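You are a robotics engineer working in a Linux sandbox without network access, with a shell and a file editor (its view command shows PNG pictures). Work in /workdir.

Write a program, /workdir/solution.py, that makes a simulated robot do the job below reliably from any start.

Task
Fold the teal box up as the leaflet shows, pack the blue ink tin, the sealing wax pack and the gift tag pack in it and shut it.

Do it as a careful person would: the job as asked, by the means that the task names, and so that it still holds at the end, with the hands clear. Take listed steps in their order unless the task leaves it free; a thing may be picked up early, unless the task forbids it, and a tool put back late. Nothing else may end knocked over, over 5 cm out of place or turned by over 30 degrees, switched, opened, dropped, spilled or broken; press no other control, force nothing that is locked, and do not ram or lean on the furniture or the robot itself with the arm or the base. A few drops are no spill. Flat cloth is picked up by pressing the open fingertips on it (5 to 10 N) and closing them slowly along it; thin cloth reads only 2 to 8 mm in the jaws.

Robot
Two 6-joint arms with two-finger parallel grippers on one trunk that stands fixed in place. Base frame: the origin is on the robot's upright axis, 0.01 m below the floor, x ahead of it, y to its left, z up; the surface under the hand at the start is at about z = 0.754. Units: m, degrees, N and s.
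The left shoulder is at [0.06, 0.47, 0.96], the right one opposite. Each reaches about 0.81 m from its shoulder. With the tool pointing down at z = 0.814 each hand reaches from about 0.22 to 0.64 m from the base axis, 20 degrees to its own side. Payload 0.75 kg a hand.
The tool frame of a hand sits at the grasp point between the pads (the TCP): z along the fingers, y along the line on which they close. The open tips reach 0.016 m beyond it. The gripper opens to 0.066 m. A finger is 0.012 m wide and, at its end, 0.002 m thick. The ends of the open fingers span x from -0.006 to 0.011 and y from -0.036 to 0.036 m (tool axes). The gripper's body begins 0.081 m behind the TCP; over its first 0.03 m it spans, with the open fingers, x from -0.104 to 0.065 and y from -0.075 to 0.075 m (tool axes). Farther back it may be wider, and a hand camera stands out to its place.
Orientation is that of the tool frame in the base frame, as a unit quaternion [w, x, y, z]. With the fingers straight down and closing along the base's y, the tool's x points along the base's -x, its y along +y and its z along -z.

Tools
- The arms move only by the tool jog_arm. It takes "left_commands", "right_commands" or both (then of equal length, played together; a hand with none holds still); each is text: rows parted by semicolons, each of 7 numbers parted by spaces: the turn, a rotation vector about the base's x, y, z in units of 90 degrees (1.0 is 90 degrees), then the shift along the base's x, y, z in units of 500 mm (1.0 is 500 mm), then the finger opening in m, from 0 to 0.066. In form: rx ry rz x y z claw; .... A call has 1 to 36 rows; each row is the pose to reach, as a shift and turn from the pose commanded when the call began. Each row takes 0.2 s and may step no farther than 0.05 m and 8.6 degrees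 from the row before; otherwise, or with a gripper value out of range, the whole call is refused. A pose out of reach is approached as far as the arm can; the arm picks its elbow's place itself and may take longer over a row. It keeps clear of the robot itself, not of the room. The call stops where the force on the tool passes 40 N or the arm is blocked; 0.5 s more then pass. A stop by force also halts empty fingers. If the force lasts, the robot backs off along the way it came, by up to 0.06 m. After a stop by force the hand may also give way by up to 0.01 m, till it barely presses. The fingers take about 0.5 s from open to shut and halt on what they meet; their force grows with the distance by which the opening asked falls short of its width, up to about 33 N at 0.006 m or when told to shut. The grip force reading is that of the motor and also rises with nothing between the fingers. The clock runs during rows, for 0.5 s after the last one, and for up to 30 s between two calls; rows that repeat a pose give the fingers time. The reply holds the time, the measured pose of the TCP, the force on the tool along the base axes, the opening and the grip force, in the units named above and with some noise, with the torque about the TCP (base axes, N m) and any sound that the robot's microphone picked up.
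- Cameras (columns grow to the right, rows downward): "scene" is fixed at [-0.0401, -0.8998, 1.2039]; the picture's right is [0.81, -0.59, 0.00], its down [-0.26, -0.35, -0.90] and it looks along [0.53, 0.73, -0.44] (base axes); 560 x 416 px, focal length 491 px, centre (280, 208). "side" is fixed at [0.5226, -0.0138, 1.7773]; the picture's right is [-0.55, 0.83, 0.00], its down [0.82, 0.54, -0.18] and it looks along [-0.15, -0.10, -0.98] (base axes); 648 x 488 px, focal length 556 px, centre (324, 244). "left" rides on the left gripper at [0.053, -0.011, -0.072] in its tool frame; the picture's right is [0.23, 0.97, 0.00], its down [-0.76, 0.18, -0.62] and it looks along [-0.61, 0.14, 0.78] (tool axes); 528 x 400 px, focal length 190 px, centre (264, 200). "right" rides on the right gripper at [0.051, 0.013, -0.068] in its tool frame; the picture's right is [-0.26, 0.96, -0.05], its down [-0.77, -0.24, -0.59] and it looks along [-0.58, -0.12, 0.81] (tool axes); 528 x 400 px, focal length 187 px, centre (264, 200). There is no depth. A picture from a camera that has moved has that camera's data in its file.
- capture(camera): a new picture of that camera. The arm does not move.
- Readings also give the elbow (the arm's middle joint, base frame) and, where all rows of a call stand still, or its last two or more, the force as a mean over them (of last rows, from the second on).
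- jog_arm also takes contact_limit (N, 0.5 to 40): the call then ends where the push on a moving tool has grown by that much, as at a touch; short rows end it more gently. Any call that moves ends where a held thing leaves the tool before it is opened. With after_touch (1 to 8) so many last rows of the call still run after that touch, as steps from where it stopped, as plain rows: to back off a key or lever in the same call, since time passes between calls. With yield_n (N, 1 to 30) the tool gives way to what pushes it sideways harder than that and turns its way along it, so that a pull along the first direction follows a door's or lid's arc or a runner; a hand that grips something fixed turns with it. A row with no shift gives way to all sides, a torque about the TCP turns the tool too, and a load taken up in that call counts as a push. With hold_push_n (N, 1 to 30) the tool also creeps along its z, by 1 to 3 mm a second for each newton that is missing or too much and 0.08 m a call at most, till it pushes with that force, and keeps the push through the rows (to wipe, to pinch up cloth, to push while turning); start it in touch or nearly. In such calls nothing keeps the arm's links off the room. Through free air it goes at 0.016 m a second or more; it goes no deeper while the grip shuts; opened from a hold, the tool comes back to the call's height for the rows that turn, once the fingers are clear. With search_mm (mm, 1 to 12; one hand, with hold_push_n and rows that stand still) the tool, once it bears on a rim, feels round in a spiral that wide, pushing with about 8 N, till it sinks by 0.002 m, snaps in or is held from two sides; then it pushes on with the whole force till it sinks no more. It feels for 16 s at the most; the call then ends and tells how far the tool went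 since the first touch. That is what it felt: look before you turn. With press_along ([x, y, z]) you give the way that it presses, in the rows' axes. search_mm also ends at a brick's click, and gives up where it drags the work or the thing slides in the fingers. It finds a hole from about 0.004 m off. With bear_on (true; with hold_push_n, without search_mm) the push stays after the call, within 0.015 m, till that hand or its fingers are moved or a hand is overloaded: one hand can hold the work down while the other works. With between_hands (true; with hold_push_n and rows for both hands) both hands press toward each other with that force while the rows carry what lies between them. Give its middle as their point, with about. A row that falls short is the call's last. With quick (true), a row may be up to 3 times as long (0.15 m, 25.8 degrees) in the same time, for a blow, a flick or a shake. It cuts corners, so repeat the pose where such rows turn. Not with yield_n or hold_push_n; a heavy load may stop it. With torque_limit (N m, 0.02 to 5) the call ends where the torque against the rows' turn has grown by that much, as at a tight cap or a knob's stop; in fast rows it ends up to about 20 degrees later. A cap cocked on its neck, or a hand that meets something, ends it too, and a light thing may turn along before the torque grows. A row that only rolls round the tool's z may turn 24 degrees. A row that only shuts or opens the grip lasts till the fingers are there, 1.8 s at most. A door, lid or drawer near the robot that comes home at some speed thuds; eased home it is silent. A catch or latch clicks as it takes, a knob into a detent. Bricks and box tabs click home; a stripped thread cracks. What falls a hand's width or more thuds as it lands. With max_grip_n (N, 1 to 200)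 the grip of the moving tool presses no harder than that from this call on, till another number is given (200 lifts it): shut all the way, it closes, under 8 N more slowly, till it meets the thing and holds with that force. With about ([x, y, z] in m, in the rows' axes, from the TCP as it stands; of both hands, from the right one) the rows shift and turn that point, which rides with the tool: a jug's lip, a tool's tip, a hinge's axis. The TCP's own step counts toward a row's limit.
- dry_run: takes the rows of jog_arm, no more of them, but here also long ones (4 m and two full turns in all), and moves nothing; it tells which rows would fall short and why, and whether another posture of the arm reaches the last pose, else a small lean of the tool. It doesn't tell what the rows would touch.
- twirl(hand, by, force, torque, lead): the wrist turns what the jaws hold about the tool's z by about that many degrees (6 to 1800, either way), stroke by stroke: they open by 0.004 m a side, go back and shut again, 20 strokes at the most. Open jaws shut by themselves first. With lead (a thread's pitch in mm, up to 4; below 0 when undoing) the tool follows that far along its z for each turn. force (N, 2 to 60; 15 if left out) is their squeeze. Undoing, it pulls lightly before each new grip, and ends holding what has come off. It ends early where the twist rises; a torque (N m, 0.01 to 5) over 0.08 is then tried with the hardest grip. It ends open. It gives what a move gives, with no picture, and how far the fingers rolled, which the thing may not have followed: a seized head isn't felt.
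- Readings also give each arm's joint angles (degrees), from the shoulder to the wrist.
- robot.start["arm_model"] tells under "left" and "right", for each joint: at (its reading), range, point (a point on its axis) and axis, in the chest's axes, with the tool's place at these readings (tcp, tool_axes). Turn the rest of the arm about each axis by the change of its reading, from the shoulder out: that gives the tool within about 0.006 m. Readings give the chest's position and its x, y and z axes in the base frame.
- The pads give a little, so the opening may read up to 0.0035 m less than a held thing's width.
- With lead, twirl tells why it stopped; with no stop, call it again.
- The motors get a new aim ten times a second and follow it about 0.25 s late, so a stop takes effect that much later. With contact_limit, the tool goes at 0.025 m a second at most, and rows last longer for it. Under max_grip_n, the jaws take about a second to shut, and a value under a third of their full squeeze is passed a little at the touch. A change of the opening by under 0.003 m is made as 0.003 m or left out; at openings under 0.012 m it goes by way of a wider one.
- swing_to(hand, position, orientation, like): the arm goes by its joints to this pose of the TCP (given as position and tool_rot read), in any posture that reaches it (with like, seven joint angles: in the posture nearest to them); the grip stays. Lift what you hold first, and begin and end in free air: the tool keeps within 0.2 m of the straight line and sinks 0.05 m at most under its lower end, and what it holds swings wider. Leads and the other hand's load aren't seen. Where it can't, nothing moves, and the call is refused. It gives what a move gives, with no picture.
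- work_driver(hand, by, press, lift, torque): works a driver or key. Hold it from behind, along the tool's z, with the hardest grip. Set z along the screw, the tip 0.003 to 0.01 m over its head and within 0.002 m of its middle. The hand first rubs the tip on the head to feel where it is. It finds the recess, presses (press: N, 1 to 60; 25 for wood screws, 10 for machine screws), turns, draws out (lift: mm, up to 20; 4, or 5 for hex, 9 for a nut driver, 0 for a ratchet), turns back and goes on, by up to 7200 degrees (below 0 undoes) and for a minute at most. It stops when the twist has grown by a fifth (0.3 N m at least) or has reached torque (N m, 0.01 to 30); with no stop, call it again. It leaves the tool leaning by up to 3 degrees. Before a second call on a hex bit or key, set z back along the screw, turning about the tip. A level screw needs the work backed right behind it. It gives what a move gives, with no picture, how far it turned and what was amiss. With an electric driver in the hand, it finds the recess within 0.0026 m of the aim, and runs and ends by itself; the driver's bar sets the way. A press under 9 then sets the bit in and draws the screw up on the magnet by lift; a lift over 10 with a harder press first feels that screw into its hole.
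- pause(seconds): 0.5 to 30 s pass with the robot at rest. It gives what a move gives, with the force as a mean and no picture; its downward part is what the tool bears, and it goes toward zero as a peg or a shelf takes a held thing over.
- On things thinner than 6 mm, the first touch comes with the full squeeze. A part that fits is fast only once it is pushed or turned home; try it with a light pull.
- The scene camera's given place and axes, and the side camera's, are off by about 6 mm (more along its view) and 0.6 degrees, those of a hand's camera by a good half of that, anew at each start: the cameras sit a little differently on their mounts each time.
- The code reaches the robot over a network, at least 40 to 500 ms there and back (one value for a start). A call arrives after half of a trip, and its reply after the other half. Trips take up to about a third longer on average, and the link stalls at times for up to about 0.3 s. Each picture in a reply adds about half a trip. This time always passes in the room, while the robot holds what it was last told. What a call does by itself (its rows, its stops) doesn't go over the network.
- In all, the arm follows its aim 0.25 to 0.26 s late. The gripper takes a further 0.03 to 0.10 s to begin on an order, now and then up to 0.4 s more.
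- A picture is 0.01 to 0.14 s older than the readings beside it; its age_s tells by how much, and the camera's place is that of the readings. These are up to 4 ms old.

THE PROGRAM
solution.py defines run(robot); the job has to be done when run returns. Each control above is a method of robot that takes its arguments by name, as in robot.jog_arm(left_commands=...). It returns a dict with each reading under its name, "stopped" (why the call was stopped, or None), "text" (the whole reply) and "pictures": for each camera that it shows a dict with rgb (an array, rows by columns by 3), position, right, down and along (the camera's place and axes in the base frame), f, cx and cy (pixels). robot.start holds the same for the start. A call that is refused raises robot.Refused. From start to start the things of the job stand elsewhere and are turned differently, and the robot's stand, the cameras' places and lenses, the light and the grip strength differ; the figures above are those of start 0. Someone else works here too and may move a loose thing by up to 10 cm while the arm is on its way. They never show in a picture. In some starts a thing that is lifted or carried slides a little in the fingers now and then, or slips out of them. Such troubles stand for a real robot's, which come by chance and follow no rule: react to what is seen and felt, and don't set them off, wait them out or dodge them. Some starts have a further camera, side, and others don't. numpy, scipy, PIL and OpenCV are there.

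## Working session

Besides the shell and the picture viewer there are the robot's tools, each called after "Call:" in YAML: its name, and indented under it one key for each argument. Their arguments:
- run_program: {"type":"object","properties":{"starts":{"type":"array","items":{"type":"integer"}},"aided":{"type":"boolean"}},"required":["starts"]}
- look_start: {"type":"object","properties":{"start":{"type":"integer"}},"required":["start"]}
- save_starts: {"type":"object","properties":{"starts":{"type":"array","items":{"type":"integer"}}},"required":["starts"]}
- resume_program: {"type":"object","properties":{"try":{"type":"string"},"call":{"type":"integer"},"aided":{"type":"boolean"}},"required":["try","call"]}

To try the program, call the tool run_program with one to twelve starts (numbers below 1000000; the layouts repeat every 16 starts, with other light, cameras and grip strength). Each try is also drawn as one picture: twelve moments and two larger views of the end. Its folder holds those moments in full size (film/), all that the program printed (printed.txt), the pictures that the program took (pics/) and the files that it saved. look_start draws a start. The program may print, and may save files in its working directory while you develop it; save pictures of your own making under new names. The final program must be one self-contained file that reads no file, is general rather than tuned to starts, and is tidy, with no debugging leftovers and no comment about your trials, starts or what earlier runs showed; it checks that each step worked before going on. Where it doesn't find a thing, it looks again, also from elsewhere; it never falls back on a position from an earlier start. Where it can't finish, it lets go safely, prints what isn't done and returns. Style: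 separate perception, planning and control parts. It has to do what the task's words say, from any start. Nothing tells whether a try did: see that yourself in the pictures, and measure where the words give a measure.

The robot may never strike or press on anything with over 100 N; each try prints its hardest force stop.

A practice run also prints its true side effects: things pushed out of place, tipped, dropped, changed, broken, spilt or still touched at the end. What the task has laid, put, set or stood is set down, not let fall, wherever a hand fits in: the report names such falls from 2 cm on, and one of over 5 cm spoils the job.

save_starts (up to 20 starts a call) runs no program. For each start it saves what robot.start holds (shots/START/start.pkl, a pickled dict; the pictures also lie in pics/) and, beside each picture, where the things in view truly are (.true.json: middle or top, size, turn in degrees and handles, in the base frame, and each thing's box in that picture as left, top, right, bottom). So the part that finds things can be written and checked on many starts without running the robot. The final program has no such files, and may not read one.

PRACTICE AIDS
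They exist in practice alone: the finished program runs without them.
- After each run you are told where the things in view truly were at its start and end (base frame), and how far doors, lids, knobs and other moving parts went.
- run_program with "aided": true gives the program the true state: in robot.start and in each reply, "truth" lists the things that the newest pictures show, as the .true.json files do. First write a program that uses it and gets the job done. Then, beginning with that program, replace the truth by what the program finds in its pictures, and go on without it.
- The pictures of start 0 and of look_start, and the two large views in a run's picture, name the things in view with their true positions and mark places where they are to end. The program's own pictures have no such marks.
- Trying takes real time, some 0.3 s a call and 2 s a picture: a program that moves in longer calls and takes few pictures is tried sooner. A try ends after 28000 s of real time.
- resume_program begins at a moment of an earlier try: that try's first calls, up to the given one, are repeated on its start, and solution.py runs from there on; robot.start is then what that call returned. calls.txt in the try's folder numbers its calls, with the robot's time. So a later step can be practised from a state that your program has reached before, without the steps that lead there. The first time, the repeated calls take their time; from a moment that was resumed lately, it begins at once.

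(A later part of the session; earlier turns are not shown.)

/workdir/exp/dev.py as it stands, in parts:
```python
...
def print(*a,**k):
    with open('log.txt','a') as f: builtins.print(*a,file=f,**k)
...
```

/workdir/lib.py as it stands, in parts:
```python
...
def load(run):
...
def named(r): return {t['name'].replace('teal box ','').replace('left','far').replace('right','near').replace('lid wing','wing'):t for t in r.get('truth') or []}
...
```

View /workdir/tmp/m.png

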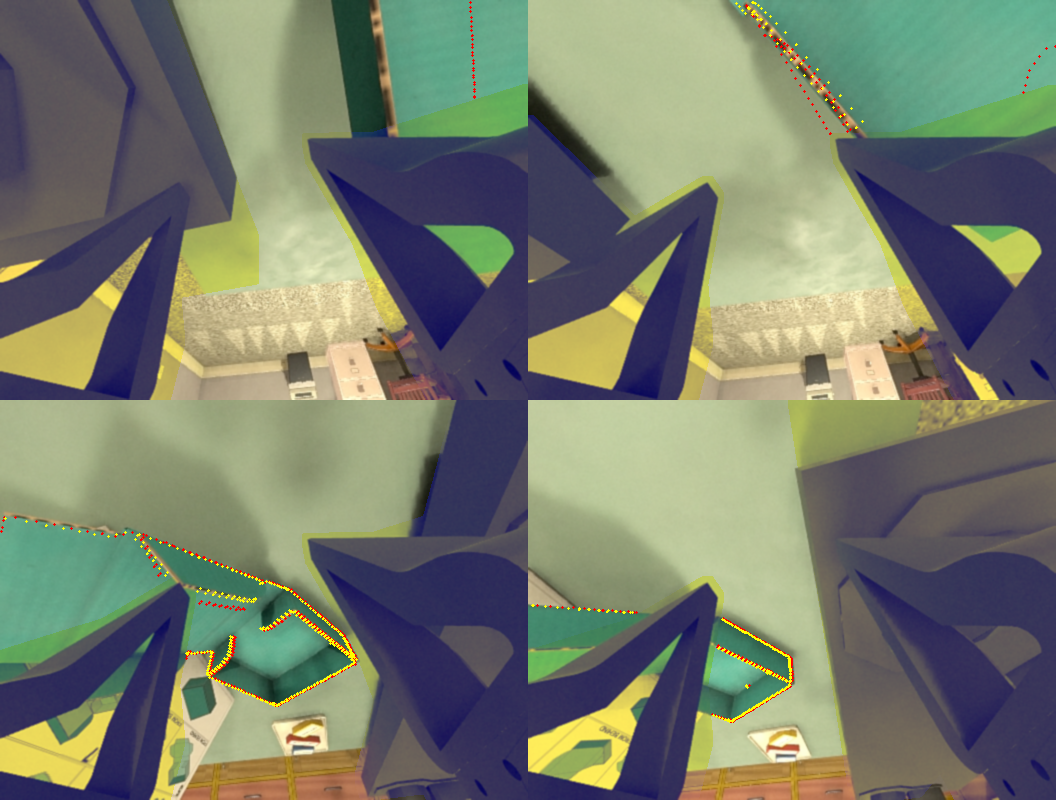

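```bash
cd /workdir && sed -n "/== fold the lid's wings/,\$p" runs/084_start107/log.txt | cut -c1-170 | head -120
```

```text
== fold the lid's wings:  [r8 5]  576 glimpse 0.88 moved 1 1 0 err -3 -1 0.3 WT 90/81 BACK
  585 met 0.72 moved -0 -0 0 err -4 -2 0.2 WT 90/81 IW 90/98 fwing 2/6 BACK
 [r8 8]  587 glimpse 0.85 moved 1 1 0 err -3 -1 0.3 WT 90/81 BACK
  596 met 0.78 moved -6 1 -2 err -5 -1 0.5 WT 90/81 IW 90/98 fwing 8/12 BACK
 [r8 10]  598 glimpse 0.86 moved 1 1 -0 err -3 -0 0.3 WT 90/81 BACK
  607 met 0.74 moved -8 2 -2 err -4 -2 0.3 WT 90/81 IW 90/98 fwing 19/20 BACK
 [r8 8]  609 glimpse 0.86 moved 1 1 0 err -3 -1 0.3 WT 90/81 BACK
  618 met 0.78 moved -10 3 -2 err -4 -2 0.4 WT 90/81 IW 90/98 fwing 28/28 BACK
 [r8 10]  620 glimpse 0.87 moved 1 0 -0 err -3 -1 0.2 WT 90/81 BACK
  627 met 0.80 moved -8 3 -1 err -4 -1 0.3 WT 90/81 IW 90/98 fwing 53/54 BACK
 [r8 10]  629 glimpse 0.86 moved 1 0 0 err -3 -1 0.3 WT 90/81 BACK
  636 met 0.78 moved -16 5 -3 err -4 -2 0.4 WT 90/81 IW 90/98 fwing 59/58 BACK
 [r6 21 -> 370 -120 -15] [r8 19]  638 glimpse 0.82 moved 1 1 -0 WT 90/81 IW 90/98 BACK
  645 met 0.82 moved -1 2 -0 err -4 -2 0.3 WT 90/81 IW 90/98 BACK
 [r6 21]  647 glimpse 0.87 moved -1 -0 0 err -4 -2 0.6 BACK
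  655 met 0.78 moved -3 1 -1 err -4 -1 0.2 WT 90/81 IW 90/98 fwing 96/95 BACK
 [r7 8 -> 360 -240 5] [r8 18]  657 glimpse 0.84 moved 1 -1 -0 WT 90/81 IW 90/98 BACK
  664 met 0.84 moved -1 1 -1 err -4 -0 -0.1 WT 90/81 IW 90/98 BACK
 [r7 4]  666 glimpse 0.82 moved 1 -0 -0 err -3 -0 -0.2 WT 90/81 BACK
  675 met 0.85 moved -1 1 0 err -5 1 0.4 WT 90/81 nwing -1/0 BACK
 [r6 6]  677 glimpse 0.84 moved 0 -0 -0 err -4 0 0.4 WT 90/81 BACK
  686 met 0.84 moved 0 1 1 err -4 1 0.1 WT 90/81 nwing 13/16 BACK
 [r6 10]  688 glimpse 0.84 moved 2 -1 -0 err -3 -0 -0.2 WT 90/81 BACK
  697 met 0.85 moved 5 2 1 err -5 1 0.2 WT 90/81 nwing 24/26 BACK
 [r6 14 -> 355 -240 5] [r9 19]  699 glimpse 0.81 moved 2 -1 -1 WT 90/81 IW 90/98 BACK
  706 met 0.81 moved -2 4 3 err -3 -0 -0.0 WT 90/81 BACK
 [r7 11]  708 glimpse 0.85 moved 3 -0 -1 err -0 -0 -0.7 WT 90/81 BACK
   ! 710 stopped in row 12 (right hand): the held thing left the tool
  717 met 0.80 moved 16 3 1 err -4 1 0.3 WT 90/81 nwing 34/35 BACK
 [r6 16 -> 335 -260 10] [r9 21]  719 glimpse 0.80 moved 2 -0 -1 WT 90/81 IW 90/98 BACK
  726 met 0.81 moved -2 1 0 err -4 1 0.3 WT 90/81 BACK
 [r7 13]  728 glimpse 0.86 moved 3 -1 -1 err -1 -0 -0.4 WT 90/81 BACK
  735 met 0.83 moved 4 1 1 err -4 1 0.1 WT 90/81 IW 90/98 nwing 54/54 BACK
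 [r6 17]  737 glimpse 0.85 moved -0 0 0 err -4 1 0.3 WT 90/81 BACK
  744 met 0.87 moved 11 3 3 err -3 1 -0.2 WT 90/81 nwing 60/60 BACK
 [r6 25 -> 350 -320 5] [r8 21]  746 glimpse 0.80 moved 0 -1 0 WT 90/81 IW 90/98 BACK
  753 met 0.78 moved -1 0 0 err -4 1 0.3 WT 90/81 IW 90/98 BACK
 [r7 23]  755 glimpse 0.76 moved 2 -0 -0 err -3 0 -0.1 WT 90/81 BACK
  763 met 0.12 moved 50 -9 19 err 21 -37 -9.1 WT 90/81 nwing 105/90 BACK
  767 met 0.85 moved 19 2 28 err -2 -13 -0.2 WT 90/81 IW 90/99 nwing 103/84
MARK call 768 t 1606.3
== fold the lid's flap:  [r6 25 -> 340 -320 15] [r8 25]  770 glimpse 0.86 moved -0 -1 1 err -2 2 0.3 WT 90/81 IW 90/99
  777 met 0.77 moved -0 -0 1 err -3 2 0.1 WT 90/81 IW 90/99 nwing 103/84
 [r6 25] [r0 25]  779 glimpse 0.86 moved -0 -1 -0 err -4 1 -0.2 WT 90/81 IW 90/99
  787 met 0.70 moved -2 -4 0 WT 90/77 IW 90/102 BW 39/41 lid -1/-0 LF 0/0 nwing 103/84 BACK
 [r6 25 -> 325 -320 10] [r10 24]  789 glimpse 0.85 moved 0 1 0 WT 90/77 IW 90/102 BACK
  796 met 0.70 moved -1 1 1 err -4 0 0.6 WT 90/77 IW 90/102 nwing 103/84 BACK
 [r6 25]  798 glimpse 0.70 moved 5 -0 -0 err 1 -0 0.1 WT 90/77 nwing 103/84 BACK
  807 met 0.82 moved -0 2 -0 err -4 1 0.2 WT 90/77 IW 90/102 LF -3/0 nwing 103/84 BACK
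 [r6 25]  809 glimpse 0.88 moved 1 -0 -0 err -3 1 0.0 WT 90/77 IW 90/102 nwing 103/84 BACK
  818 met 0.73 moved -1 -0 0 err -6 2 0.6 WT 90/77 IW 90/102 LF 4/8 nwing 103/84 BACK
 [r6 25]  820 glimpse 0.88 moved 3 -1 -0 err -3 1 0.2 WT 90/77 IW 90/102 nwing 103/84 BACK
  829 met 0.69 moved 2 13 -0 err -4 2 0.2 WT 90/77 IW 90/102 LF 14/18 nwing 103/84 BACK
 [r6 25]  831 glimpse 0.90 moved 2 -1 -0 err -2 1 -0.1 WT 90/77 nwing 103/84 BACK
  840 met 0.70 moved 2 14 -0 err -3 2 -0.1 WT 90/77 IW 90/102 LF 24/26 nwing 103/84 BACK
 [r6 25]  842 glimpse 0.92 moved 1 -0 -0 err -1 2 -0.2 WT 90/77 nwing 103/84 BACK
  849 met 0.68 moved -3 9 1 err -2 2 -0.2 WT 90/77 IW 90/102 LF 46/46 nwing 103/84 BACK
MARK call 850 t 1785.5
== stand the box on its floor:  [r0 25]  852 glimpse 0.74 moved -4 -3 0 err -6 -1 0.0 WT 90/77 IW 90/102 BACK
  858 met 0.65 moved 1 -2 -1 err -2 0 -0.2 WT 90/76 IW 90/103 BW 37/37 lid -1/-0 LF 49/46 nwing 102/84
MARK call 859 t 1805.7
== pack the blue ink tin:   864 pack met 0.87 moved 0 -2 1 size [71. 47. 18.] err [2. 2. 1.] 0
 [l41 25 -> 310 -160 -5] [r8 25]  867 glimpse 0.86 moved -1 -0 1 err -3 -0 0.5 WT 90/76 IW 90/103
     868   FS=89 FBE=89 IW=103 WT=76 BW=37 NBE=90 fwing=95 | box 2 -0 0 | r e 0 -1 -1 w2 g33 F 2 1 4
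     869   | box 19 124 -15 tilt 1 | r e 1 -2 0 w2 g33 F -6 -4 1
     870   | box 18 124 -15 | r e 1 -1 -1 w30 g0 F -0 -1 -4
  875 met 0.79 moved 1 -1 0 err -3 -1 0.4 WT 90/76 IW 90/103
 [l41 23]  877 pack met 0.50 moved 4 -1 0 size [71. 47. 18.] err [6. 1. 1.] 0
     878   LF=46 nwing=84 | box 3 1 -0 | l e 1 0 2 w63 g0 F 1 -1 2
     880   | box 3 1 -0 | l e 1 0 0 w50 g8 F 0 -1 2
     881   | box 3 1 -0 | l e -1 2 -1 w50 g9 F 1 -1 -5
  883 pack met 0.22 moved -3 -2 -2 size [71. 47. 18.] err [-0. -3.  2.] -2 tilt 1
  883 glimpse 0.87 moved 0 1 -0 err -3 -1 0.2 WT 90/76 IW 90/103
     885   | box 3 1 -0 | l e -1 -0 2 w50 g9 F -6 12 5
     886   | box 3 1 -0 | l e -1 0 2 w59 g0 F 2 -3 0
     887   | box 3 1 -0 | l e -0 -1 1 w59 g0 F -0 0 -4
  892 pack met 0.87 moved -0 1 -6 size [73. 50. 18.] err [ 0.  2. -1.] -1 slot 4 1 -1
MARK call 893 t 1887.3
== pack the sealing wax pack:   898 pack met 0.94 moved 3 0 -2 size [107.  32.  18.] err [2. 2. 2.] -1
 [l81 18 -> 280 -100 -5] [r8 25]  901 glimpse 0.84 moved -0 0 0 err -3 -1 0.3 WT 90/76 IW 90/103
     902   | box 0 0 0 | r e -2 2 -0 w2 g33 F -2 -2 4
     903   | box -32 56 0 | r e 1 -1 -0 w2 g33 F -4 -7 1
     904   | box -32 56 0 | r e 1 1 -0 w30 g0 F -0 -0 -4
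  909 met 0.76 moved 1 -3 0 err -3 -1 0.1 WT 90/76 IW 90/103
 [l81 15]  911 pack met 0.69 moved -2 0 -0 size [107.  32.  18.] err [-0.  2.  2.] -1
     912   | box 3 2 -0 | l e 3 4 1 w47 g0 F 1 -1 3
     914   | box 3 2 -0 | l e 2 3 -1 w31 g8 F 1 -1 4
     915   | box 3 2 -0 | l e 1 3 -2 w31 g8 F -1 2 -5
  918 pack met 0.49 moved 0 -0 2 size [107.  32.  18.] err [0. 0. 2.] 1 tilt 20
  918 glimpse 0.64 moved -1 2 0 err -4 1 0.6 WT 90/76 IW 90/103
     920   | box 5 -2 -0 | l e -4 0 1 w32 g8 F -6 11 6
     921   | box 5 -2 -1 | l e -5 1 1 w40 g0 F -3 8 1
     922   | box 5 -2 -1 | l e -4 -2 -1 w40 g0 F -1 1 -3
  927 pack met 0.85 moved 6 -2 -3 size [110.  32.  18.] err [-3.  1.  0.] 0 slot -7 4 1
MARK call 928 t 1966.0
== pack the gift tag pack:   934 pack met 0.94 moved -1 -1 2 size [84. 46. 18.] err [-2.  1.  0.] 0
 [l100 25]  936 pack met 0.51 moved -2 2 -2 size [84. 46. 18.] err [-4.  2.  0.] -2
     937   | box 5 -2 -0 | l e -1 2 -1 w62 g0 F -3 3 2
     939   | box 5 -2 -0 | l e -2 2 -3 w47 g8 F -5 6 2
     940   | box 5 -2 -0 | l e -1 2 -3 w47 g8 F 0 1 -5
  943 pack met 0.18 moved 1 -3 5 size [84. 46. 18.] err [-2. -1. -3.] 5
  943 glimpse 0.82 moved 2 -2 -0 err -3 -0 0.2 WT 90/76 IW 90/103
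     945   | box 3 0 -0 | l e -2 2 -3 w47 g9 F -6 8 5
     946   | box 3 0 -0 | l e -1 2 -3 w55 g0 F -5 6 3
     947   | box 3 0 -0 | l e 1 0 -1 w55 g0 F -0 1 -4
  952 pack met 0.86 moved -0 1 0 size [83. 49. 18.] err [1. 2. 2.] -1 slot 5 2 -0
MARK call 953 t 2011.2
== shut the lid:  [r0 7 -> 280 -100 0] [r12 25]  955 glimpse 0.77 moved -0 0 -0 err -3 -0 0.1 WT 90/76 IW 90/103
  962 met 0.58 moved -1 -0 -1 err -3 -0 -0.1 WT 90/76 IW 90/103 nwing 102/84
 [r0 7]  964 glimpse 0.62 moved -2 3 1 err -4 3 0.4 nwing 102/84
   ! 972 stopped in row 18 (right hand): the force on the tool passed its limit at 48 N 
  982 met 0.67 moved -4 -7 0 err -4 -1 0.4 WT 90/76 IW 90/103 BW 43/18 lid 5/46 LF 45/57 nwing 102/81
 [r0 7]  984 glimpse 0.62 moved -2 -2 -1 err -6 -3 -0.6 BW 46/18 lid 5/46 LF 45/57 nwing 102/81
  1011 met 0.36 moved -1 -42 1 err -4 -10 0.6 WT 90/76 IW 90/103 BW 30/5 lid -7/28 LF 45/47
  1015 met 0.39 moved -1 -43 1 err -4 -11 0.5 WT 90/76 IW 90/103 BW 29/5 lid -6/28 LF 45/47 nwing 102/81
  1029 met 0.32 moved -0 -32 -0 err -4 -1 -0.2 WT 90/76 BW 23/5 lid -2/28 LF 44/47 nwing 102/81
  1033 met 0.50 moved -0 0 0 err -4 -0 0.3 WT 90/76 IW 90/103 BW 44/5 lid 26/28 LF 22/47 nwing 102/81
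 [r0 21 -> 285 -100 -5] [r8 25]  1035 glimpse 0.86 moved 1 -1 0 err -3 -1 0.4 WT 90/76 IW 90/103 BW 44/5
  1042 met 0.18 moved -13 -14 -11 err -17 -12 -12.1 WT 90/76 IW 90/103 BW 39/5 lid 22/28 LF 22/47 nwing 102/81
  1046 met 0.21 moved -6 -38 -7 err -10 -36 -7.4 WT 90/76 IW 90/103 BW 38/5 lid 22/28 LF 22/47 nwing 102/81
```

```bash
cd /workdir && cat jq.py && ./py jq.py 084_start107 754 764 2>&1 | cut -c1-220; cat lib.py | head -80; ls runs/084_start107/pics | sed -n '1,3p'; ls runs/084_start107/pics | grep -E '^7(5|6)' 
```

```text
from lib import *
run=sys.argv[1] if '_' in sys.argv[1] else lastrun(sys.argv[1]); a,b=int(sys.argv[2]),int(sys.argv[3])
np.set_printoptions(precision=1,suppress=True,linewidth=200)
for n,name,kw,r,note in load(run):
    if a<=n<=b and name in('jog_arm','swing_to'):
        h=kw.get('hand') or ('left' if 'left_commands' in kw else 'right')
        print(n,name[:3],h[0],np.array(r[h+'_joint angles'])[[0,1,3,4,5,6]],np.array(r[h+'_position'])*1000,np.array(r[h+'_contact_force']),'w%.0f'%(r[h+'_width']*1000),r['t'], len(kw.get(h+'_commands','').split(';')), np.array([float(v) for v in kw.get(h+'_commands','0 0 0 0 0 0 0').split(';')[-1].split()])[:6]*[90,90,90,500,500,500])
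        if len(sys.argv)>4: print(r['text'].split('\n')[0][:600])
754 jog r [ -19.6    1.7  144.4    1.6   32.9 -113.4] [ 286.5 -547.4  809.4] [1.6 1.  3.4] w66 1562.7 3 [  0.    0.7  -0.2  -4.4 -21.5 -63.7]
756 jog r [ -19.2   13.7  145.2    1.2   20.6 -112.3] [ 286. -547.  758.] [-1.2 -3.6 19.1] w65 1566.2 11 [  0.4   1.8   0.1  -7.1   4.7 -56.1]
757 jog r [-11.2  30.9 118.   -7.4  61.3 -98.2] [ 311.4 -542.8  758.2] [-1.6 -0.1 18.9] w16 1569.7 14 [-1.4 27.5  0.4 38.6  1.9  0.7]
759 jog r [ -21.8   -2.3  148.     1.1   33.7 -114.9] [ 264.  -549.5  814.7] [ 4.5 -0.2 -2.7] w65 1585.8 23 [  0.8 -29.7  -0.1 -54.5  -9.1  63.6]
760 jog r [-32.9 -24.4 152.8   0.9  50.9  53.9] [ 202.7 -559.3  872. ] [ 4.6 -1.7 -2. ] w65 1591.6 25 [ -4.7  -0.4 179.6 -61.6 -10.2  55. ]
762 jog r [-14.8   2.5 125.8   0.9  50.7  72.1] [ 361.6 -547.   871.7] [-5.4 -0.2 -0.5] w65 1593.8 6 [  0.2  -0.6   0.6 165.5  15.    3.6]
764 jog r [ -15.5   -1.8  121.5    0.8   59.4 -108.4] [ 362.7 -551.3  913.2] [ 1.1  1.2 -4.4] w65 1601.5 29 [   7.8    0.6 -179.6    0.3   -9.    45.8]
import pickle,glob,sys,json
from PIL import Image
for f in sorted(glob.glob('/workdir/src/*.py')): exec(compile(open(f).read(),f,'exec'))
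np.set_printoptions(precision=2,suppress=True,linewidth=200)
def load(run):
    out=[]
    with open(f'/workdir/runs/{run}/log.pkl','rb') as f:
        while True:
            try: out.append(pickle.load(f))
            except Exception: break
    files=sorted([f for f in glob.glob(f'/workdir/runs/{run}/pics/*.png')],key=lambda f:int(f.split('/')[-1].split('_')[0]))
    caps=[o for o in out if o[1]=='capture']
    for o,f in zip(caps,files[len(files)-len(caps):]):
        for p in o[3]['pictures'].values(): p['file']=f
    return out
def meas(r,h):
    q=r[h+'_tool_rot']; return pose(Rotation.from_quat(q[1:]+q[:1]).as_matrix(), r[h+'_position'])
def getpic(r):
    p=dict(list(r['pictures'].values())[0]); p['rgb']=np.array(Image.open(p['file']).convert('RGB')); return p
def trueframe(i):
    T={}
    for f in glob.glob(f'/workdir/shots/{i}/pics/*.true.json'):
        for t in json.load(open(f))['things']: T[t['name'].replace('teal box ','')]=t
    ref={'back wall':((0,-108.3),(0,-81.6)),'front wall':((0,108.1),(0,81.6)),'inner wall':((0,167.5),(0,141.3)),'left side':((120.5,0),(94,0)),'right side':((-120.5,0),(-94,0)),'wall top':((0,138),(0,134.5)),
    'left back ear':((120.5,-107.5),(121.3,-78.3)),'right back ear':((-120.5,-107.5),(-121.3,-78.3)),'left front ear':((120.5,107.5),(121.3,78.3)),'right front ear':((-120.5,107.5),(-121.3,78.3))}
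    A=[];B=[]
    for n,(c,p) in ref.items():
        if n in T: A+=[c,p];B+=[T[n]['centre'],T[n]['pivot']]
    A=np.array(A)/1000;B=np.array(B);a=A[:,0]+1j*A[:,1];b=B[:,0]+1j*B[:,1]
    ang=np.angle(np.sum((b-b.mean())*np.conj(a-a.mean()))); o=b.mean()-a.mean()*np.exp(1j*ang)
    z=(sum(T['teal box']['foot_top_z'])+T['teal box']['centre'][2])/3-0.0015
    return pose(rot(EZ*ang),[o.real,o.imag,z]),T
def survey(run):
    i=int(run.split('start')[1]); L=load(run); st=L[0][3] if 'rgb' in L[0][3]['pictures']['left'] else pickle.load(open(f'/workdir/shots/{i}/start.pkl','rb'))
    eyes=[Eye(Arm(h,st),st['pictures'][h]) for h in ('left','right')]
    views=[e.view(getpic(l[3])) for e in eyes for l in [l for l in L if l[1]=='capture' and l[2]['camera']==e.arm.name][:10]]
    rough=spot_box([View(st['pictures'][c]) for c in ('scene','left','right')],Box(shift(.745*EZ)))
    box,met=calibrate(eyes,views,rough); return eyes,views,box,met

def lastrun(start): return sorted(glob.glob(f'/workdir/runs/*_start{start}'))[-1].split('/')[-1]
def restore(run):
    """eyes, room as calibrated in that run (or the latest of that start that has a checkpoint)"""
    import os
    fs=glob.glob(f'/workdir/runs/{run}/state_*.pkl') or sorted(glob.glob(f'/workdir/runs/*_{run.split("_")[1]}/state_*_*.pkl'))
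    st=pickle.load(open(fs[-1],'rb')); z=pickle.load(open('/workdir/shots/0/start.pkl','rb')); eyes={}
    for h,d,e in zip(('left','right'),st['arms'],st['eyes']):
        a=Arm(h,z); E=Eye(a,z['pictures'][h]); a.__dict__.update(d); a.goal=Mark(*a.goal); E.__dict__.update(e); eyes[h]=E
    room=Room.__new__(Room); room.__dict__.update(st['room']); return eyes,room,st
REF={'teal box':('centre',0,0),'back wall':('pivot',0,-81.6),'front wall':('pivot',0,81.6),'far side':('pivot',94,0),'near side':('pivot',-94,0),'inside':('top',0,-1.8)}
def named(r): return {t['name'].replace('teal box ','').replace('left','far').replace('right','near').replace('lid wing','wing'):t for t in r.get('truth') or []}
def true_frame(T,z):
    pts=[(complex(*r[1:])/1000,complex(*T[n][r[0]][:2])) for n,r in REF.items() if n in T]
    if len(pts)<2: return None
    a,b=np.array(pts).T
    ang=np.angle(np.sum((b-b.mean())*np.conj(a-a.mean()))+(0.004*np.exp(1j*np.radians(T['teal box']['yaw']+180)) if 'teal box' in T else 0)); o=b.mean()-a.mean()*np.exp(1j*ang)
    return pose(rot(EZ*ang),[o.real,o.imag,z])
def looks(run,only=None):
    """every track() call of a run: call number, views, prior box, unsure, result, true box"""
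    eyes,room,st=restore(run); caps=[]; ang={}; w={'left':OPEN,'right':OPEN}; B=None
    for n,name,kw,r,note in load(run):
        for h in w: w[h]=r.get(h+'_width',w[h])
        T=named(r); ang.update({k:t['now'] for k,t in T.items() if k in PANELS}); F=true_frame(T,room.z); B=B if F is None else F
        if name=='capture': caps.append((kw['camera'],r,dict(w)))
        if name=='track' and (only is None or n in only):
            views=[]
            for c,r,ww in [c for c in caps if c[0] in w][-note[0]:]: eyes[c].arm.opening=ww[c]; views.append(eyes[c].view(getpic(r)))
            yield n,views,Box(*note[1:3],*note[7:8]),note[3],Box(*note[4:6],*note[8:9]),Box(note[4] if B is None else B,ang)
def overlay(v,*solids,k=1):
    im=cv2.resize((255*((v.rgb-4).clip(0,255)/255)**.8).astype('u1'),None,fx=k,fy=k); im[cv2.resize(np.uint8(v.hidden),None,fx=k,fy=k)>0,2]=90
    for s,c in zip(solids,((255,0,0),(255,255,0),(255,0,255))):
        for p in v.outline(s)[1]: cv2.circle(im,tuple(np.int32((p+.5)*k*8-4)),8,c,-1,shift=3)
    return im
def sheet(ims,cols):
    ims=list(ims)
    while len(ims)%cols: ims.append(ims[0]*0)
    Image.fromarray(np.vstack([np.hstack(ims[i:i+cols]) for i in range(0,len(ims),cols)])).save('/workdir/tmp/m.png')
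def state(run,k):
    import types
    run=run if '_' in str(run) else lastrun(run)
    sts=[pickle.load(open(f,'rb')) for f in sorted(glob.glob(f'/workdir/runs/*_{run.split("_")[1]}/state_*_*.pkl')) if f.split('/')[-2]<=run]
000_left.json
000_left.png
000_right.json
751_right.json
751_right.png
753_right.json
753_right.png
758_right.json
758_right.png
760_right.json
760_right.png
763_right.json
763_right.png
```

```bash
cd /workdir && for d in runs/083_* runs/084_* runs/082_*; do [ -f $d/log.txt ] || continue; n=$(sed -n "/== fold the lid's wings/,/== stand the box/p" $d/log.txt | grep -E ' met | glimpse ' | grep -v '== stand' | grep -vc BACK); bw=$(sed -n "/== fold the back wall/,/== fold the lid's wings/p" $d/log.txt | grep -o 'BW [0-9]*/[0-9]*' | tail -1); bw2=$(sed -n "/== stand the box/,/== pack the blue/p" $d/log.txt | grep -o 'BW [0-9]*/[0-9]*' | tail -1); echo "$d tipped-looks $n $bw $bw2"; done; cat sum
```

```text
runs/083_start76 tipped-looks 0 BW 40/41 BW 36/37
runs/083_start77 tipped-looks 7 BW 40/41 BW 36/38
runs/083_start78 tipped-looks 0 BW 39/40 BW 38/37
runs/083_start79 tipped-looks 0 BW 40/41 BW 36/38
runs/083_start80 tipped-looks 0 BW 39/41 BW 33/36
runs/083_start81 tipped-looks 0 BW 40/41 BW 36/37
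runs/083_start82 tipped-looks 0 BW 39/39 BW 36/37
runs/083_start83 tipped-looks 0 BW 39/40 BW 36/36
runs/083_start84 tipped-looks 0 BW 41/41 BW 37/37
runs/083_start85 tipped-looks 0 BW 42/41 BW 37/37
runs/083_start86 tipped-looks 0 BW 38/40 BW 37/37
runs/083_start91 tipped-looks 0 BW 40/41 BW 35/36
runs/084_start100 tipped-looks 0 BW 39/40 BW 34/37
runs/084_start107 tipped-looks 4 BW 39/41 BW 37/37
runs/084_start116 tipped-looks 0 BW 40/41 BW 37/37
runs/084_start87 tipped-looks 0 BW 39/41 BW 36/37
runs/084_start88 tipped-looks 0 BW 40/41 BW 35/37
runs/084_start89 tipped-looks 0 BW 40/41 BW 37/37
runs/084_start90 tipped-looks 0 BW 37/39 BW 35/37
runs/084_start92 tipped-looks 0 BW 39/40 BW 36/36
runs/084_start93 tipped-looks 0 BW 42/41 BW 35/37
runs/084_start94 tipped-looks 0 BW 38/40 BW 35/37
runs/084_start95 tipped-looks 0 BW 40/41 BW 36/37
runs/084_start96 tipped-looks 0 BW 39/41 BW 36/38
#!/usr/bin/env python3
"""short summary of the newest batch (or given prefix): tries per step, troubles"""
import sys,glob,re
pre=sys.argv[1] if len(sys.argv)>1 else sorted(glob.glob('runs/*'))[-1].split('/')[1][:3]
for d in sorted(glob.glob(f'runs/{pre}*'),key=lambda d:int(d.split('start')[1])):
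    try: t=open(d+'/log.txt').read()
    except OSError: print(d,'no log'); continue
    out=[]
    for s in t.split('== ')[1:]:
        name=''.join(w[0] for w in s.split(':')[0].split() if w not in('the','fold','in','up'))
        ch=re.findall(r'\[[lr]\d+ (-?\d+)( ->)?',s); g=len(re.findall('glimpse',s)); sl=sum(bool(c[1]) for c in ch)
        lee=min([int(c[0]) for c in ch],default=99); bang=len(re.findall(r'! .*(stopped|reach)',s)); m=re.search(r'MARK call (\d+)',s)
        out.append(f"{name}:{g-sl}"+(f"+{sl}s" if sl else '')+(f" L{lee}" if lee<8 else '')+(f" !{bang}" if bang else '')+(f" @{m.group(1)}" if m and '-m' in sys.argv else ''))
    ts=re.findall(r't ([\d.]+)\n',t); f=t.split('FAILED')[1].strip()[-200:] if 'FAILED' in t else 'ok'
    print(d[5:],'|'.join(out),'=>',f,ts[-1] if ts else '')
```

```bash
cd /workdir && sed -n "/== fold the lid's wings/,/== pack the blue/p" runs/083_start77/log.txt | sed 's/ WT [0-9/]*//; s/ IW [0-9/]*//' | grep -B4 -A3 -v -E 'BACK|MARK' | cut -c1-150 | head -60; ./sum 084
```

```text
  622 met 0.86 moved -0 -0 0 err -2 1 -0.5 BACK
 [r6 25]  624 glimpse 0.85 moved 0 0 0 err -2 1 -0.4 BACK
  631 met 0.85 moved 4 3 2 err -3 1 -0.2 nwing 56/55 BACK
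 [r6 25]  633 glimpse 0.82 moved 1 0 -0 err -2 1 -0.3 BACK
  641 met 0.24 moved 58 -11 24 err 15 -70 0.3 nwing 75/90
  645 met 0.23 moved 45 40 18 err 24 -19 -5.6 nwing 81/90
  659 met 0.56 moved 21 32 24 err -2 -17 -0.2 nwing 92/90
  663 met 0.89 moved 1 1 -0 err -1 2 -0.2 nwing 91/90
MARK call 664 t 1374.6
== fold the lid's flap:  [r6 25 -> 300 -80 30] [r12 25]  666 glimpse 0.77 moved -0 -1 -0 err -1 1 -0.4
  673 met 0.69 moved 0 -5 -0 err -1 1 -0.5
 [r6 25] [r0 25]  675 glimpse 0.91 moved -1 -1 0 err -3 -0 -0.5
  683 met 0.78 moved 2 -2 -0 BW 39/41 lid 0/-0 LF 0/0 BACK
 [r6 25 -> 300 -80 20] [r10 25]  686 glimpse 0.79 moved -3 0 1 err -3 -1 0.2 BACK
  693 met 0.75 moved -0 1 -0 err -2 -0 -0.4 BACK
--
 [r6 25]  726 glimpse 0.87 moved -0 -0 0 err 0 -0 -0.5 BACK
  733 met 0.71 moved -0 14 0 err -0 1 -0.6 LF 50/49 BACK
MARK call 734 t 1533.5
== stand the box on its floor:  [r0 25]  736 glimpse 0.85 moved -2 -2 0 err -2 -1 -0.4 BACK
     738   WT=86 IW=94 BW=37 fwing=89 | box 0 -1 1 tilt 37 | r e 1 -0 1 w9 g0 F -6 -5 2
     740   nwing=90 | box 5 8 1 | r e -1 1 -1 w36 g0 F 0 -1 -4
  744 met 0.82 moved 4 -5 0 err -2 0 -0.4 BW 36/38 lid 2/-1 LF 50/49
MARK call 745 t 1553.2
== pack the blue ink tin:   750 pack met 0.86 moved -1 1 5 size [66. 43. 18.] err [-2. -2. -2.] 0
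084_start87 fb:0|s:11+1s !2|fbe:1+1s|nbe:1|ffe:1+1s|nfe:1 L0|sfw:1|lfw:3+1s !2|bw:1|lw:11+3s|lf:3 !1|sboif:1|pbit:1+1s|pswp:1+1s !1|pgtp:1+1s !1|sl:1 L5 => ok 1997.1
084_start88 fb:0|s:13+3s !2|fbe:1|nbe:1+1s|ffe:1+1s|nfe:1+1s|sfw:1|lfw:4+2s !1|bw:1|lw:11+2s L6 !4|lf:5+1s|sboif:1|pbit:1|pswp:1+1s|pgtp:1+1s|sl:1 L6 => ok 2011.7
084_start89 fb:0|s:14+3s L-17 !7|fbe:1|nbe:1|ffe:1+1s|nfe:1+1s|sfw:1|lfw:3+1s !1|bw:1|lw:10+3s !2|lf:4|sboif:1+1s|pbit:1|pswp:1|pgtp:1|sl:1 L6 => ok 1718.9
084_start90 fb:0|s:12+1s L-4 !1|fbe:1+1s|nbe:1|ffe:1|nfe:1+1s L0|sfw:1+1s|lfw:2+1s !2|bw:2|lw:11+2s|lf:4+1s|sboif:1+1s|pbit:1+1s|pswp:1+1s|pgtp:1+1s|sl:1+1s L6 => ok 1686.3
084_start92 fb:0|s:10+7s L-66 !1|fbe:1|nbe:1|ffe:1+1s|nfe:1+1s|sfw:1+1s|lfw:3+1s L0|bw:1+1s|lw:10+3s !2|lf:4|sboif:1+1s|pbit:1+1s|pswp:1+1s|pgtp:1|sl:1+1s L6 => ok 1865.5
084_start93 fb:0|s:12+5s L-63 !2|fbe:1|nbe:1|ffe:1|nfe:1+1s|sfw:1|lfw:4+2s|bw:1|lw:12+5s|lf:4 !1|sboif:1|pbit:1|pswp:1|pgtp:1|sl:1 L7 => ok 1971.7
084_start94 fb:0|s:11+3s L5|fbe:1|nbe:1+1s|ffe:1+1s|nfe:1+1s|sfw:1|lfw:2+2s !2|bw:1|lw:12+3s !1|lf:4+1s !1|sboif:1+1s|pbit:1|pswp:1+1s|pgtp:1|sl:1 L7 => ok 1773.7
084_start95 fb:0|s:12+2s L-3 !1|fbe:1+1s|nbe:1 L5|ffe:1|nfe:1+1s|sfw:1|lfw:2+2s|bw:1|lw:12+4s L7 !1|lf:4+1s|sboif:1+1s|pbit:1|pswp:1+1s|pgtp:1|sl:1 L6 => ok 1589.6
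084_start96 fb:0|s:10+3s L6 !1|fbe:1+1s|nbe:1|ffe:1|nfe:1+1s|sfw:1|lfw:3+1s !3|bw:1|lw:10+2s L7 !2|lf:3 !1|sboif:1|pbit:1|pswp:1+1s|pgtp:1 L3|sl:1 L7 => ok 1557.1
084_start100 fb:0|s:10+2s !2|fbe:1|nbe:1|ffe:1+1s|nfe:1+1s|sfw:1|lfw:1|bw:1|lw:11+2s L7 !2|lf:3 !1|sboif:1|pbit:1 !1|pswp:1+1s|pgtp:1|sl:1 L7 => ok 1440.6
084_start107 fb:0|s:14+6s L-40 !1|fbe:1+1s|nbe:1 L7|ffe:1|nfe:1 L1|sfw:1|lfw:3+2s L5|bw:1|lw:14+5s L4 !1|lf:6+2s|sboif:1|pbit:1+1s|pswp:1+1s|pgtp:1|sl:3+3s L7 !1 => the box can't be made out 2011.2
084_start116 fb:0|s:12+2s !2|fbe:1|nbe:1|ffe:1+1s|nfe:1+1s|sfw:1|lfw:2 !1|bw:1|lw:10+2s !1|lf:3 !1|sboif:0+2s|pbit:1|pswp:1+1s|pgtp:1|sl:1 L7 => ok 1473.5
```

```bash
cd /workdir && ./py - <<'E'
from lib import *
for run,a,b in (('084_start107',753,767),('083_start77',631,645)):
    for n,name,kw,r,note in load(run):
        if a<=n<=b and r.get('truth'):
            T=named(r)
            print(n,name,r['t'],np.array(r['right_position'])*1000,[(k,(np.array(T[k]['centre'])*1000).round(),T[k].get('now'),T[k].get('tilt')) for k in ('lid','near wing') if k in T])
E
./py jq.py 083_start77 632 642 | cut -c1-200
```

```text
632 jog r [ 24.2   7.1 132.5  -2.1  38.8  86.3] [ 332.3 -352.9  822.3] [ 5.   1.6 -4.5] w66 1315.1 7 [  1.9  -0.  -33.2 -60.8 -34.6 -63.8]
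634 jog r [ 24.   16.5 133.5  -1.9  28.8  86.5] [ 332.4 -352.7  771.6] [-0.4 -0.8 17.8] w66 1318.3 11 [ -1.1   3.1   0.2  -9.4  -2.9 -62.6]
635 jog r [ 25.   36.  102.4  -2.9  71.5  87.5] [ 358.3 -341.4  770.7] [ 0.7  0.  20. ] w15 1321.7 14 [-13.1  24.1  -0.5  36.3  16.9   0.2]
637 jog r [ 23.6   2.9 136.5  -1.2  39.1  84.7] [ 312.8 -362.5  828.8] [ 3.3  3.8 -2. ] w64 1337.5 23 [ 14.2 -26.8   0.7 -47.2 -23.8  68.8]
638 jog r [ 23.2 -17.7 144.2  -1.5  51.8  84.6] [ 257.1 -390.1  886. ] [ 4.6  3.3 -0.4] w64 1339.1 5 [ -0.3   0.2  -0.2 -56.2 -27.9  54.1]
640 jog r [ 25.1  10.7 111.3  -1.6  56.8  86.8] [ 399.8 -315.9  885.4] [-5.3 -3.1 -0.1] w64 1341.1 6 [  0.3  -0.6  -0.2 145.5  79.6   3.6]
642 jog r [ 26.8   7.  107.7  -1.6  64.   88.6] [ 395.2 -306.1  925.4] [ 0.4 -0.6 -4.1] w64 1343.2 3 [ 0.6 -1.  -0.1 -4.6  9.2 47.7]Traceback (most recent call last):
  File "<stdin>", line 6, in <module>
KeyError: 't'
```

```bash
cd /workdir && ./py - <<'E'
from lib import *
for run,a,b in (('084_start107',753,767),('083_start77',631,645)):
    for n,name,kw,r,note in load(run):
        if a<=n<=b and r.get('truth'):
            T=named(r)
            print(n,name,r.get('t'),[(k,(np.array(T[k]['centre'])*1000).round(),T[k].get('now'),T[k].get('tilt')) for k in ('lid','near wing') if k in T])
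E
```

```text
753 capture None [('lid', array([ 371., -531.,  741.]), -0.7, None), ('near wing', array([ 272., -543.,  758.]), 59.9, None)]
754 jog_arm 1562.7 [('lid', array([ 371., -531.,  741.]), -0.7, None), ('near wing', array([ 272., -543.,  758.]), 59.9, None)]
755 capture None [('lid', array([ 371., -531.,  741.]), -0.7, None), ('near wing', array([ 272., -543.,  758.]), 59.9, None)]
756 jog_arm 1566.2 [('lid', array([ 371., -531.,  740.]), 0.0, None), ('near wing', array([ 272., -543.,  758.]), 59.9, None)]
757 jog_arm 1569.7 [('lid', array([ 373., -530.,  740.]), 0.0, None), ('near wing', array([ 301., -541.,  753.]), 141.6, None)]
758 pause 1580.4 [('lid', array([ 373., -530.,  740.]), 0.0, None), ('near wing', array([ 301., -541.,  753.]), 141.8, None)]
759 jog_arm 1585.8 [('lid', array([ 384., -526.,  774.]), -0.8, None), ('near wing', array([ 292., -536.,  795.]), 82.4, None)]
760 jog_arm 1591.6 [('lid', array([ 354., -538.,  815.]), -1.0, None), ('near wing', array([ 262., -524.,  833.]), 81.3, None)]
761 capture None [('lid', array([ 354., -538.,  815.]), -1.0, None), ('near wing', array([ 262., -524.,  833.]), 81.3, None)]
762 jog_arm 1593.8 [('lid', array([ 473., -479.,  810.]), -1.5, None), ('near wing', array([ 393., -520.,  829.]), 89.7, None)]
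763 capture None [('lid', array([ 473., -479.,  810.]), -1.5, None), ('near wing', array([ 393., -520.,  829.]), 89.7, None)]
764 jog_arm 1601.5 [('lid', array([ 474., -478.,  811.]), -1.4, None), ('near wing', array([ 393., -521.,  830.]), 84.4, None)]
765 capture None [('lid', array([ 474., -478.,  811.]), -1.4, None), ('near wing', array([ 393., -521.,  830.]), 84.4, None)]
766 jog_arm 1603.7 [('lid', array([ 474., -478.,  811.]), -1.4, None), ('near wing', array([ 393., -521.,  830.]), 84.4, None)]
767 capture None [('lid', array([ 474., -478.,  811.]), -1.4, None), ('near wing', array([ 393., -521.,  830.]), 84.4, None)]
631 capture None [('lid', array([ 402., -304.,  754.]), -0.1, None), ('near wing', array([ 314., -353.,  771.]), 55.2, None)]
632 jog_arm 1315.1 [('lid', array([ 402., -304.,  754.]), -0.1, None), ('near wing', array([ 314., -353.,  771.]), 55.2, None)]
633 capture None [('lid', array([ 402., -304.,  754.]), -0.1, None), ('near wing', array([ 314., -353.,  771.]), 55.2, None)]
634 jog_arm 1318.3 [('lid', array([ 402., -304.,  754.]), 0.0, None), ('near wing', array([ 314., -353.,  771.]), 55.2, None)]
635 jog_arm 1321.7 [('lid', array([ 402., -304.,  754.]), 0.0, None), ('near wing', array([ 340., -339.,  763.]), 154.6, None)]
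636 pause 1332.3 [('lid', array([ 402., -304.,  754.]), 0.0, None), ('near wing', array([ 340., -339.,  763.]), 154.6, None)]
637 jog_arm 1337.5 [('lid', array([ 411., -293.,  769.]), -0.6, None), ('near wing', array([ 335., -340.,  790.]), 88.3, None)]
638 jog_arm 1339.1 [('lid', array([ 390., -281.,  833.]), -0.4, None), ('near wing', array([ 305., -313.,  852.]), 87.2, None)]
639 capture None [('lid', array([ 390., -281.,  833.]), -0.4, None), ('near wing', array([ 305., -313.,  852.]), 87.2, None)]
640 jog_arm 1341.1 [('lid', array([ 455., -195.,  829.]), -1.1, None), ('near wing', array([ 391., -259.,  848.]), 90.4, None)]
641 capture None [('lid', array([ 455., -195.,  829.]), -1.1, None), ('near wing', array([ 391., -259.,  848.]), 90.4, None)]
642 jog_arm 1343.2 [('lid', array([ 455., -195.,  829.]), -1.1, None), ('near wing', array([ 391., -259.,  848.]), 90.4, None)]
643 capture None [('lid', array([ 455., -195.,  829.]), -1.1, None), ('near wing', array([ 391., -259.,  848.]), 90.4, None)]
644 jog_arm 1345.4 [('lid', array([ 455., -195.,  829.]), -1.1, None), ('near wing', array([ 391., -259.,  848.]), 90.4, None)]
645 capture None [('lid', array([ 455., -195.,  829.]), -1.1, None), ('near wing', array([ 391., -259.,  848.]), 90.4, None)]
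```

```bash
cd /workdir && cat moved.py && ./py moved.py 083 && ./py moved.py 084 && cat leaf.py | head -20
```

```text
"""when other things moved"""
from lib import *
import re
for d in sorted(glob.glob(f'runs/{sys.argv[1]}*')):
    run=d[5:]; last={}; out=[]; t=open(d+'/log.txt').read(); marks=[(s.split(':')[0],int((re.findall(r'MARK call (\d+)',s) or [9999])[0])) for s in t.split('== ')[1:]]
    for n,name,kw,r,note in load(run):
        for t in r.get('truth') or []:
            k=t['name']
            if 'teal' in k or 'centre' not in t: continue
            step=next((l for l,m in marks if n<=m),'end'); c=np.array(t['centre'])
            if k in PACKS and ('pack' in step or 'shut' in step): continue
            if k in last and np.linalg.norm(c-last[k][1])>.002: out.append(f'{k} {np.linalg.norm(c-last[k][1])*1000:.0f}mm {last[k][0]}-{n} ({step})'); last[k]=(n,c)
            else: last[k]=(n,last.get(k,(0,c))[1])
    if out: print(run,'; '.join(out))
083_start76 blue ink tin 384mm 663-796 (end); sealing wax pack 374mm 663-796 (end); gift tag pack 218mm 663-796 (end)
083_start77 box leaflet 19mm 161-236 (fold the sides up); blue ink tin 357mm 745-845 (end); sealing wax pack 376mm 745-845 (end); gift tag pack 348mm 745-845 (end)
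083_start78 box leaflet 5mm 51-81 (fold the sides up); box leaflet 2mm 100-117 (fold the sides up); box leaflet 3mm 548-556 (fold the lid's wings); picking tray 4mm 709-710 (pack the gift tag pack); blue ink tin 230mm 642-755 (end); sealing wax pack 284mm 642-755 (end); gift tag pack 246mm 642-755 (end)
083_start79 box leaflet 2mm 144-152 (fold the sides up); box leaflet 4mm 153-161 (fold the sides up); blue ink tin 336mm 629-742 (end); sealing wax pack 287mm 629-742 (end); gift tag pack 133mm 629-742 (end)
083_start80 picking tray 2mm 653-654 (pack the gift tag pack); blue ink tin 269mm 587-699 (end); sealing wax pack 231mm 587-699 (end); gift tag pack 150mm 587-699 (end)
083_start81 box leaflet 5mm 110-144 (fold the sides up); blue ink tin 221mm 589-700 (end); sealing wax pack 358mm 589-700 (end); gift tag pack 360mm 589-700 (end)
083_start82 box leaflet 2mm 155-163 (fold the sides up); box leaflet 2mm 164-173 (fold the sides up); box leaflet 4mm 550-560 (fold the lid's wings); box leaflet 9mm 579-587 (fold the lid's wings); blue ink tin 182mm 675-800 (end); sealing wax pack 261mm 675-800 (end); gift tag pack 245mm 675-800 (end)
083_start83 blue ink tin 239mm 607-730 (end); sealing wax pack 295mm 607-730 (end); gift tag pack 226mm 607-730 (end)
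083_start84 picking tray 4mm 857-858 (pack the gift tag pack); picking tray 15mm 859-860 (pack the gift tag pack); picking tray 154mm 860-861 (pack the gift tag pack); box leaflet 102mm 791-868 (pack the gift tag pack); picking tray 40mm 881-888 (pack the gift tag pack); blue ink tin 365mm 777-961 (end); sealing wax pack 303mm 777-961 (end); gift tag pack 202mm 777-961 (end)
083_start85 box leaflet 9mm 140-148 (fold the sides up); blue ink tin 414mm 629-751 (end); sealing wax pack 456mm 629-751 (end); gift tag pack 376mm 629-751 (end)
083_start86 box leaflet 15mm 122-158 (fold the sides up); box leaflet 4mm 159-220 (fold the far back ear in); blue ink tin 378mm 653-756 (end); sealing wax pack 363mm 653-756 (end); gift tag pack 211mm 653-756 (end)
083_start91 box leaflet 4mm 53-54 (fold the sides up); box leaflet 2mm 134-135 (fold the sides up); box leaflet 2mm 190-191 (fold the sides up); box leaflet 8mm 194-219 (fold the sides up); box leaflet 3mm 225-254 (fold the sides up); box leaflet 7mm 568-600 (fold the lid's wings); box leaflet 4mm 621-640 (fold the lid's wings)
084_start100 blue ink tin 328mm 556-689 (end); sealing wax pack 264mm 556-689 (end); gift tag pack 157mm 556-689 (end)
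084_start107 box leaflet 3mm 53-54 (fold the sides up); box leaflet 4mm 139-140 (fold the sides up); box leaflet 11mm 152-186 (fold the sides up); box leaflet 3mm 210-222 (fold the sides up); box leaflet 2mm 686-696 (fold the lid's wings); box leaflet 2mm 697-705 (fold the lid's wings); box leaflet 6mm 706-716 (fold the lid's wings); box leaflet 2mm 726-743 (fold the lid's wings); box leaflet 10mm 751-762 (fold the lid's wings)
084_start116 picking tray 2mm 676-677 (pack the gift tag pack); blue ink tin 323mm 610-722 (end); sealing wax pack 261mm 610-722 (end); gift tag pack 154mm 610-722 (end)
084_start87 picking tray 3mm 648-649 (pack the blue ink tin); blue ink tin 215mm 629-840 (end); sealing wax pack 329mm 629-840 (end); gift tag pack 321mm 629-840 (end)
084_start88 blue ink tin 234mm 867-1006 (end); sealing wax pack 315mm 867-1006 (end); gift tag pack 305mm 867-1006 (end)
084_start89 box leaflet 3mm 136-170 (fold the sides up); blue ink tin 425mm 760-863 (end); sealing wax pack 392mm 760-863 (end); gift tag pack 274mm 760-863 (end)
084_start90 box leaflet 3mm 118-182 (fold the sides up); box leaflet 2mm 566-570 (fold the lid's wings); box leaflet 6mm 576-580 (fold the lid's wings); picking tray 2mm 666-667 (pack the blue ink tin); picking tray 2mm 667-668 (pack the blue ink tin); blue ink tin 161mm 650-795 (end); sealing wax pack 288mm 650-795 (end); gift tag pack 320mm 650-795 (end); picking tray 4mm 771-795 (end)
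084_start92 blue ink tin 382mm 752-884 (end); sealing wax pack 369mm 752-884 (end); gift tag pack 214mm 752-884 (end)
084_start93 box leaflet 4mm 118-120 (fold the sides up); box leaflet 21mm 120-224 (fold the far back ear in); blue ink tin 338mm 859-960 (end); sealing wax pack 365mm 859-960 (end); gift tag pack 336mm 859-960 (end)
084_start94 box leaflet 22mm 52-109 (fold the sides up); box leaflet 2mm 596-607 (fold the lid's wings); picking tray 3mm 757-758 (pack the gift tag pack); blue ink tin 227mm 690-803 (end); sealing wax pack 294mm 690-803 (end); gift tag pack 256mm 690-803 (end)
084_start95 box leaflet 3mm 147-155 (fold the sides up); box leaflet 2mm 156-164 (fold the sides up); box leaflet 2mm 167-168 (fold the sides up); box leaflet 3mm 554-564 (fold the lid's wings); picking tray 5mm 747-748 (pack the gift tag pack); blue ink tin 331mm 680-793 (end); sealing wax pack 288mm 680-793 (end); gift tag pack 126mm 680-793 (end)
084_start96 box leaflet 2mm 108-162 (fold the sides up); box leaflet 4mm 547-558 (fold the lid's wings); picking tray 6mm 696-697 (pack the gift tag pack); blue ink tin 263mm 631-743 (end); sealing wax pack 239mm 631-743 (end); gift tag pack 148mm 631-743 (end)
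"""room map with the true leaflet and hand tracks: leaf.py RUN a b"""
from lib import *
ims=[]
for spec in sys.argv[1:]:
    run,a,b=spec.split(','); a,b=int(a),int(b); eyes,room,st=restore(run)
    im=np.dstack([room.free*120+(room.to_tall<0)*100,room.free*120+(room.to_tray<0)*100,room.free*120+(room.to_edge<0)*60]).astype('u1'); k=4
    im=cv2.resize(im,None,fx=k,fy=k,interpolation=cv2.INTER_NEAREST); px=lambda p:tuple(np.int32(((np.array(p[:2])-Grid.CORNER)/Grid.STEP+.5)*k)[::-1].tolist()); T={}
    for n,name,kw,r,note in load(run):
        if n<=a: T.update(named(r))
    t=T['box leaflet']; print({k:v for k,v in t.items() if k not in('name','box')})
    F=level_pose(*t['centre'],t['yaw']); s=np.array(t['size'])/2
    cv2.polylines(im,[np.array([px(apply(F,s*(i,j,0))) for i,j in((1,1),(1,-1),(-1,-1),(-1,1))])],True,(255,255,0),1)
    cy=px(t['centre'])[0]; ims.append(im[200:700,max(cy-300,0):max(cy-300,0)+600])
sheet(ims,2)
```

```bash
cd /workdir && for s in 92 93; do sed -n "/== fold the sides up/,/MARK/p" runs/084_start$s/log.txt | cut -c1-130 | grep -B7 -A8 -E '\[[lr][0-9]+ -[0-9]{2}' | head -44; echo ------; done
```

```text
== fold the sides up:  [r19 -66] [r16 -5] [r11 25 -> 480 -160 10] [r8 25]  53 glimpse 0.73 moved -0 0 -0 err -5 4 0.1
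  60 met 0.82 moved 2 22 1 err -4 5 0.2
 [r13 25]  62 glimpse 0.77 moved -0 2 0 err -5 7 0.3
   ! 67 stopped in row 2 (right hand): the held thing left the tool
  74 met 0.75 moved 7 -1 -0 err -5 5 0.2 NS 15/17
 [r17 25]  77 glimpse 0.62 moved -0 3 -0 err -5 8 0.1
  86 met 0.77 moved 10 1 0 err -4 4 0.1 NS 28/28
 [r11 25 -> 485 -240 -0] [r8 25]  88 glimpse 0.74 moved 0 -0 -0 err -4 4 0.1
  95 met 0.74 moved -9 30 13 err -4 5 0.1
------
== fold the sides up:  [l1 25] [r17 -63] [l1 25]  52 glimpse 0.82 moved -1 0 0 err -1 0 -0.1
  61 met 0.79 moved -5 -1 0 err -1 -0 -0.4 FS 11/11
 [l1 25]  63 glimpse 0.82 moved -0 0 0 err -1 0 -0.3
  72 met 0.76 moved -8 -1 1 err -1 -0 -0.4 FS 22/22
 [l1 25]  74 glimpse 0.84 moved 0 0 -0 err -1 0 -0.4
   ! 77 stopped in row 3 (left hand): the held thing left the tool
  84 met 0.74 moved -11 -3 1 err -0 -0 -0.3 FS 34/34
 [l1 14]  86 glimpse 0.80 moved -0 1 0 err -1 0 -0.2
  93 met 0.81 moved -9 -0 -1 err -1 -0 -0.3 FS 55/55
------
```

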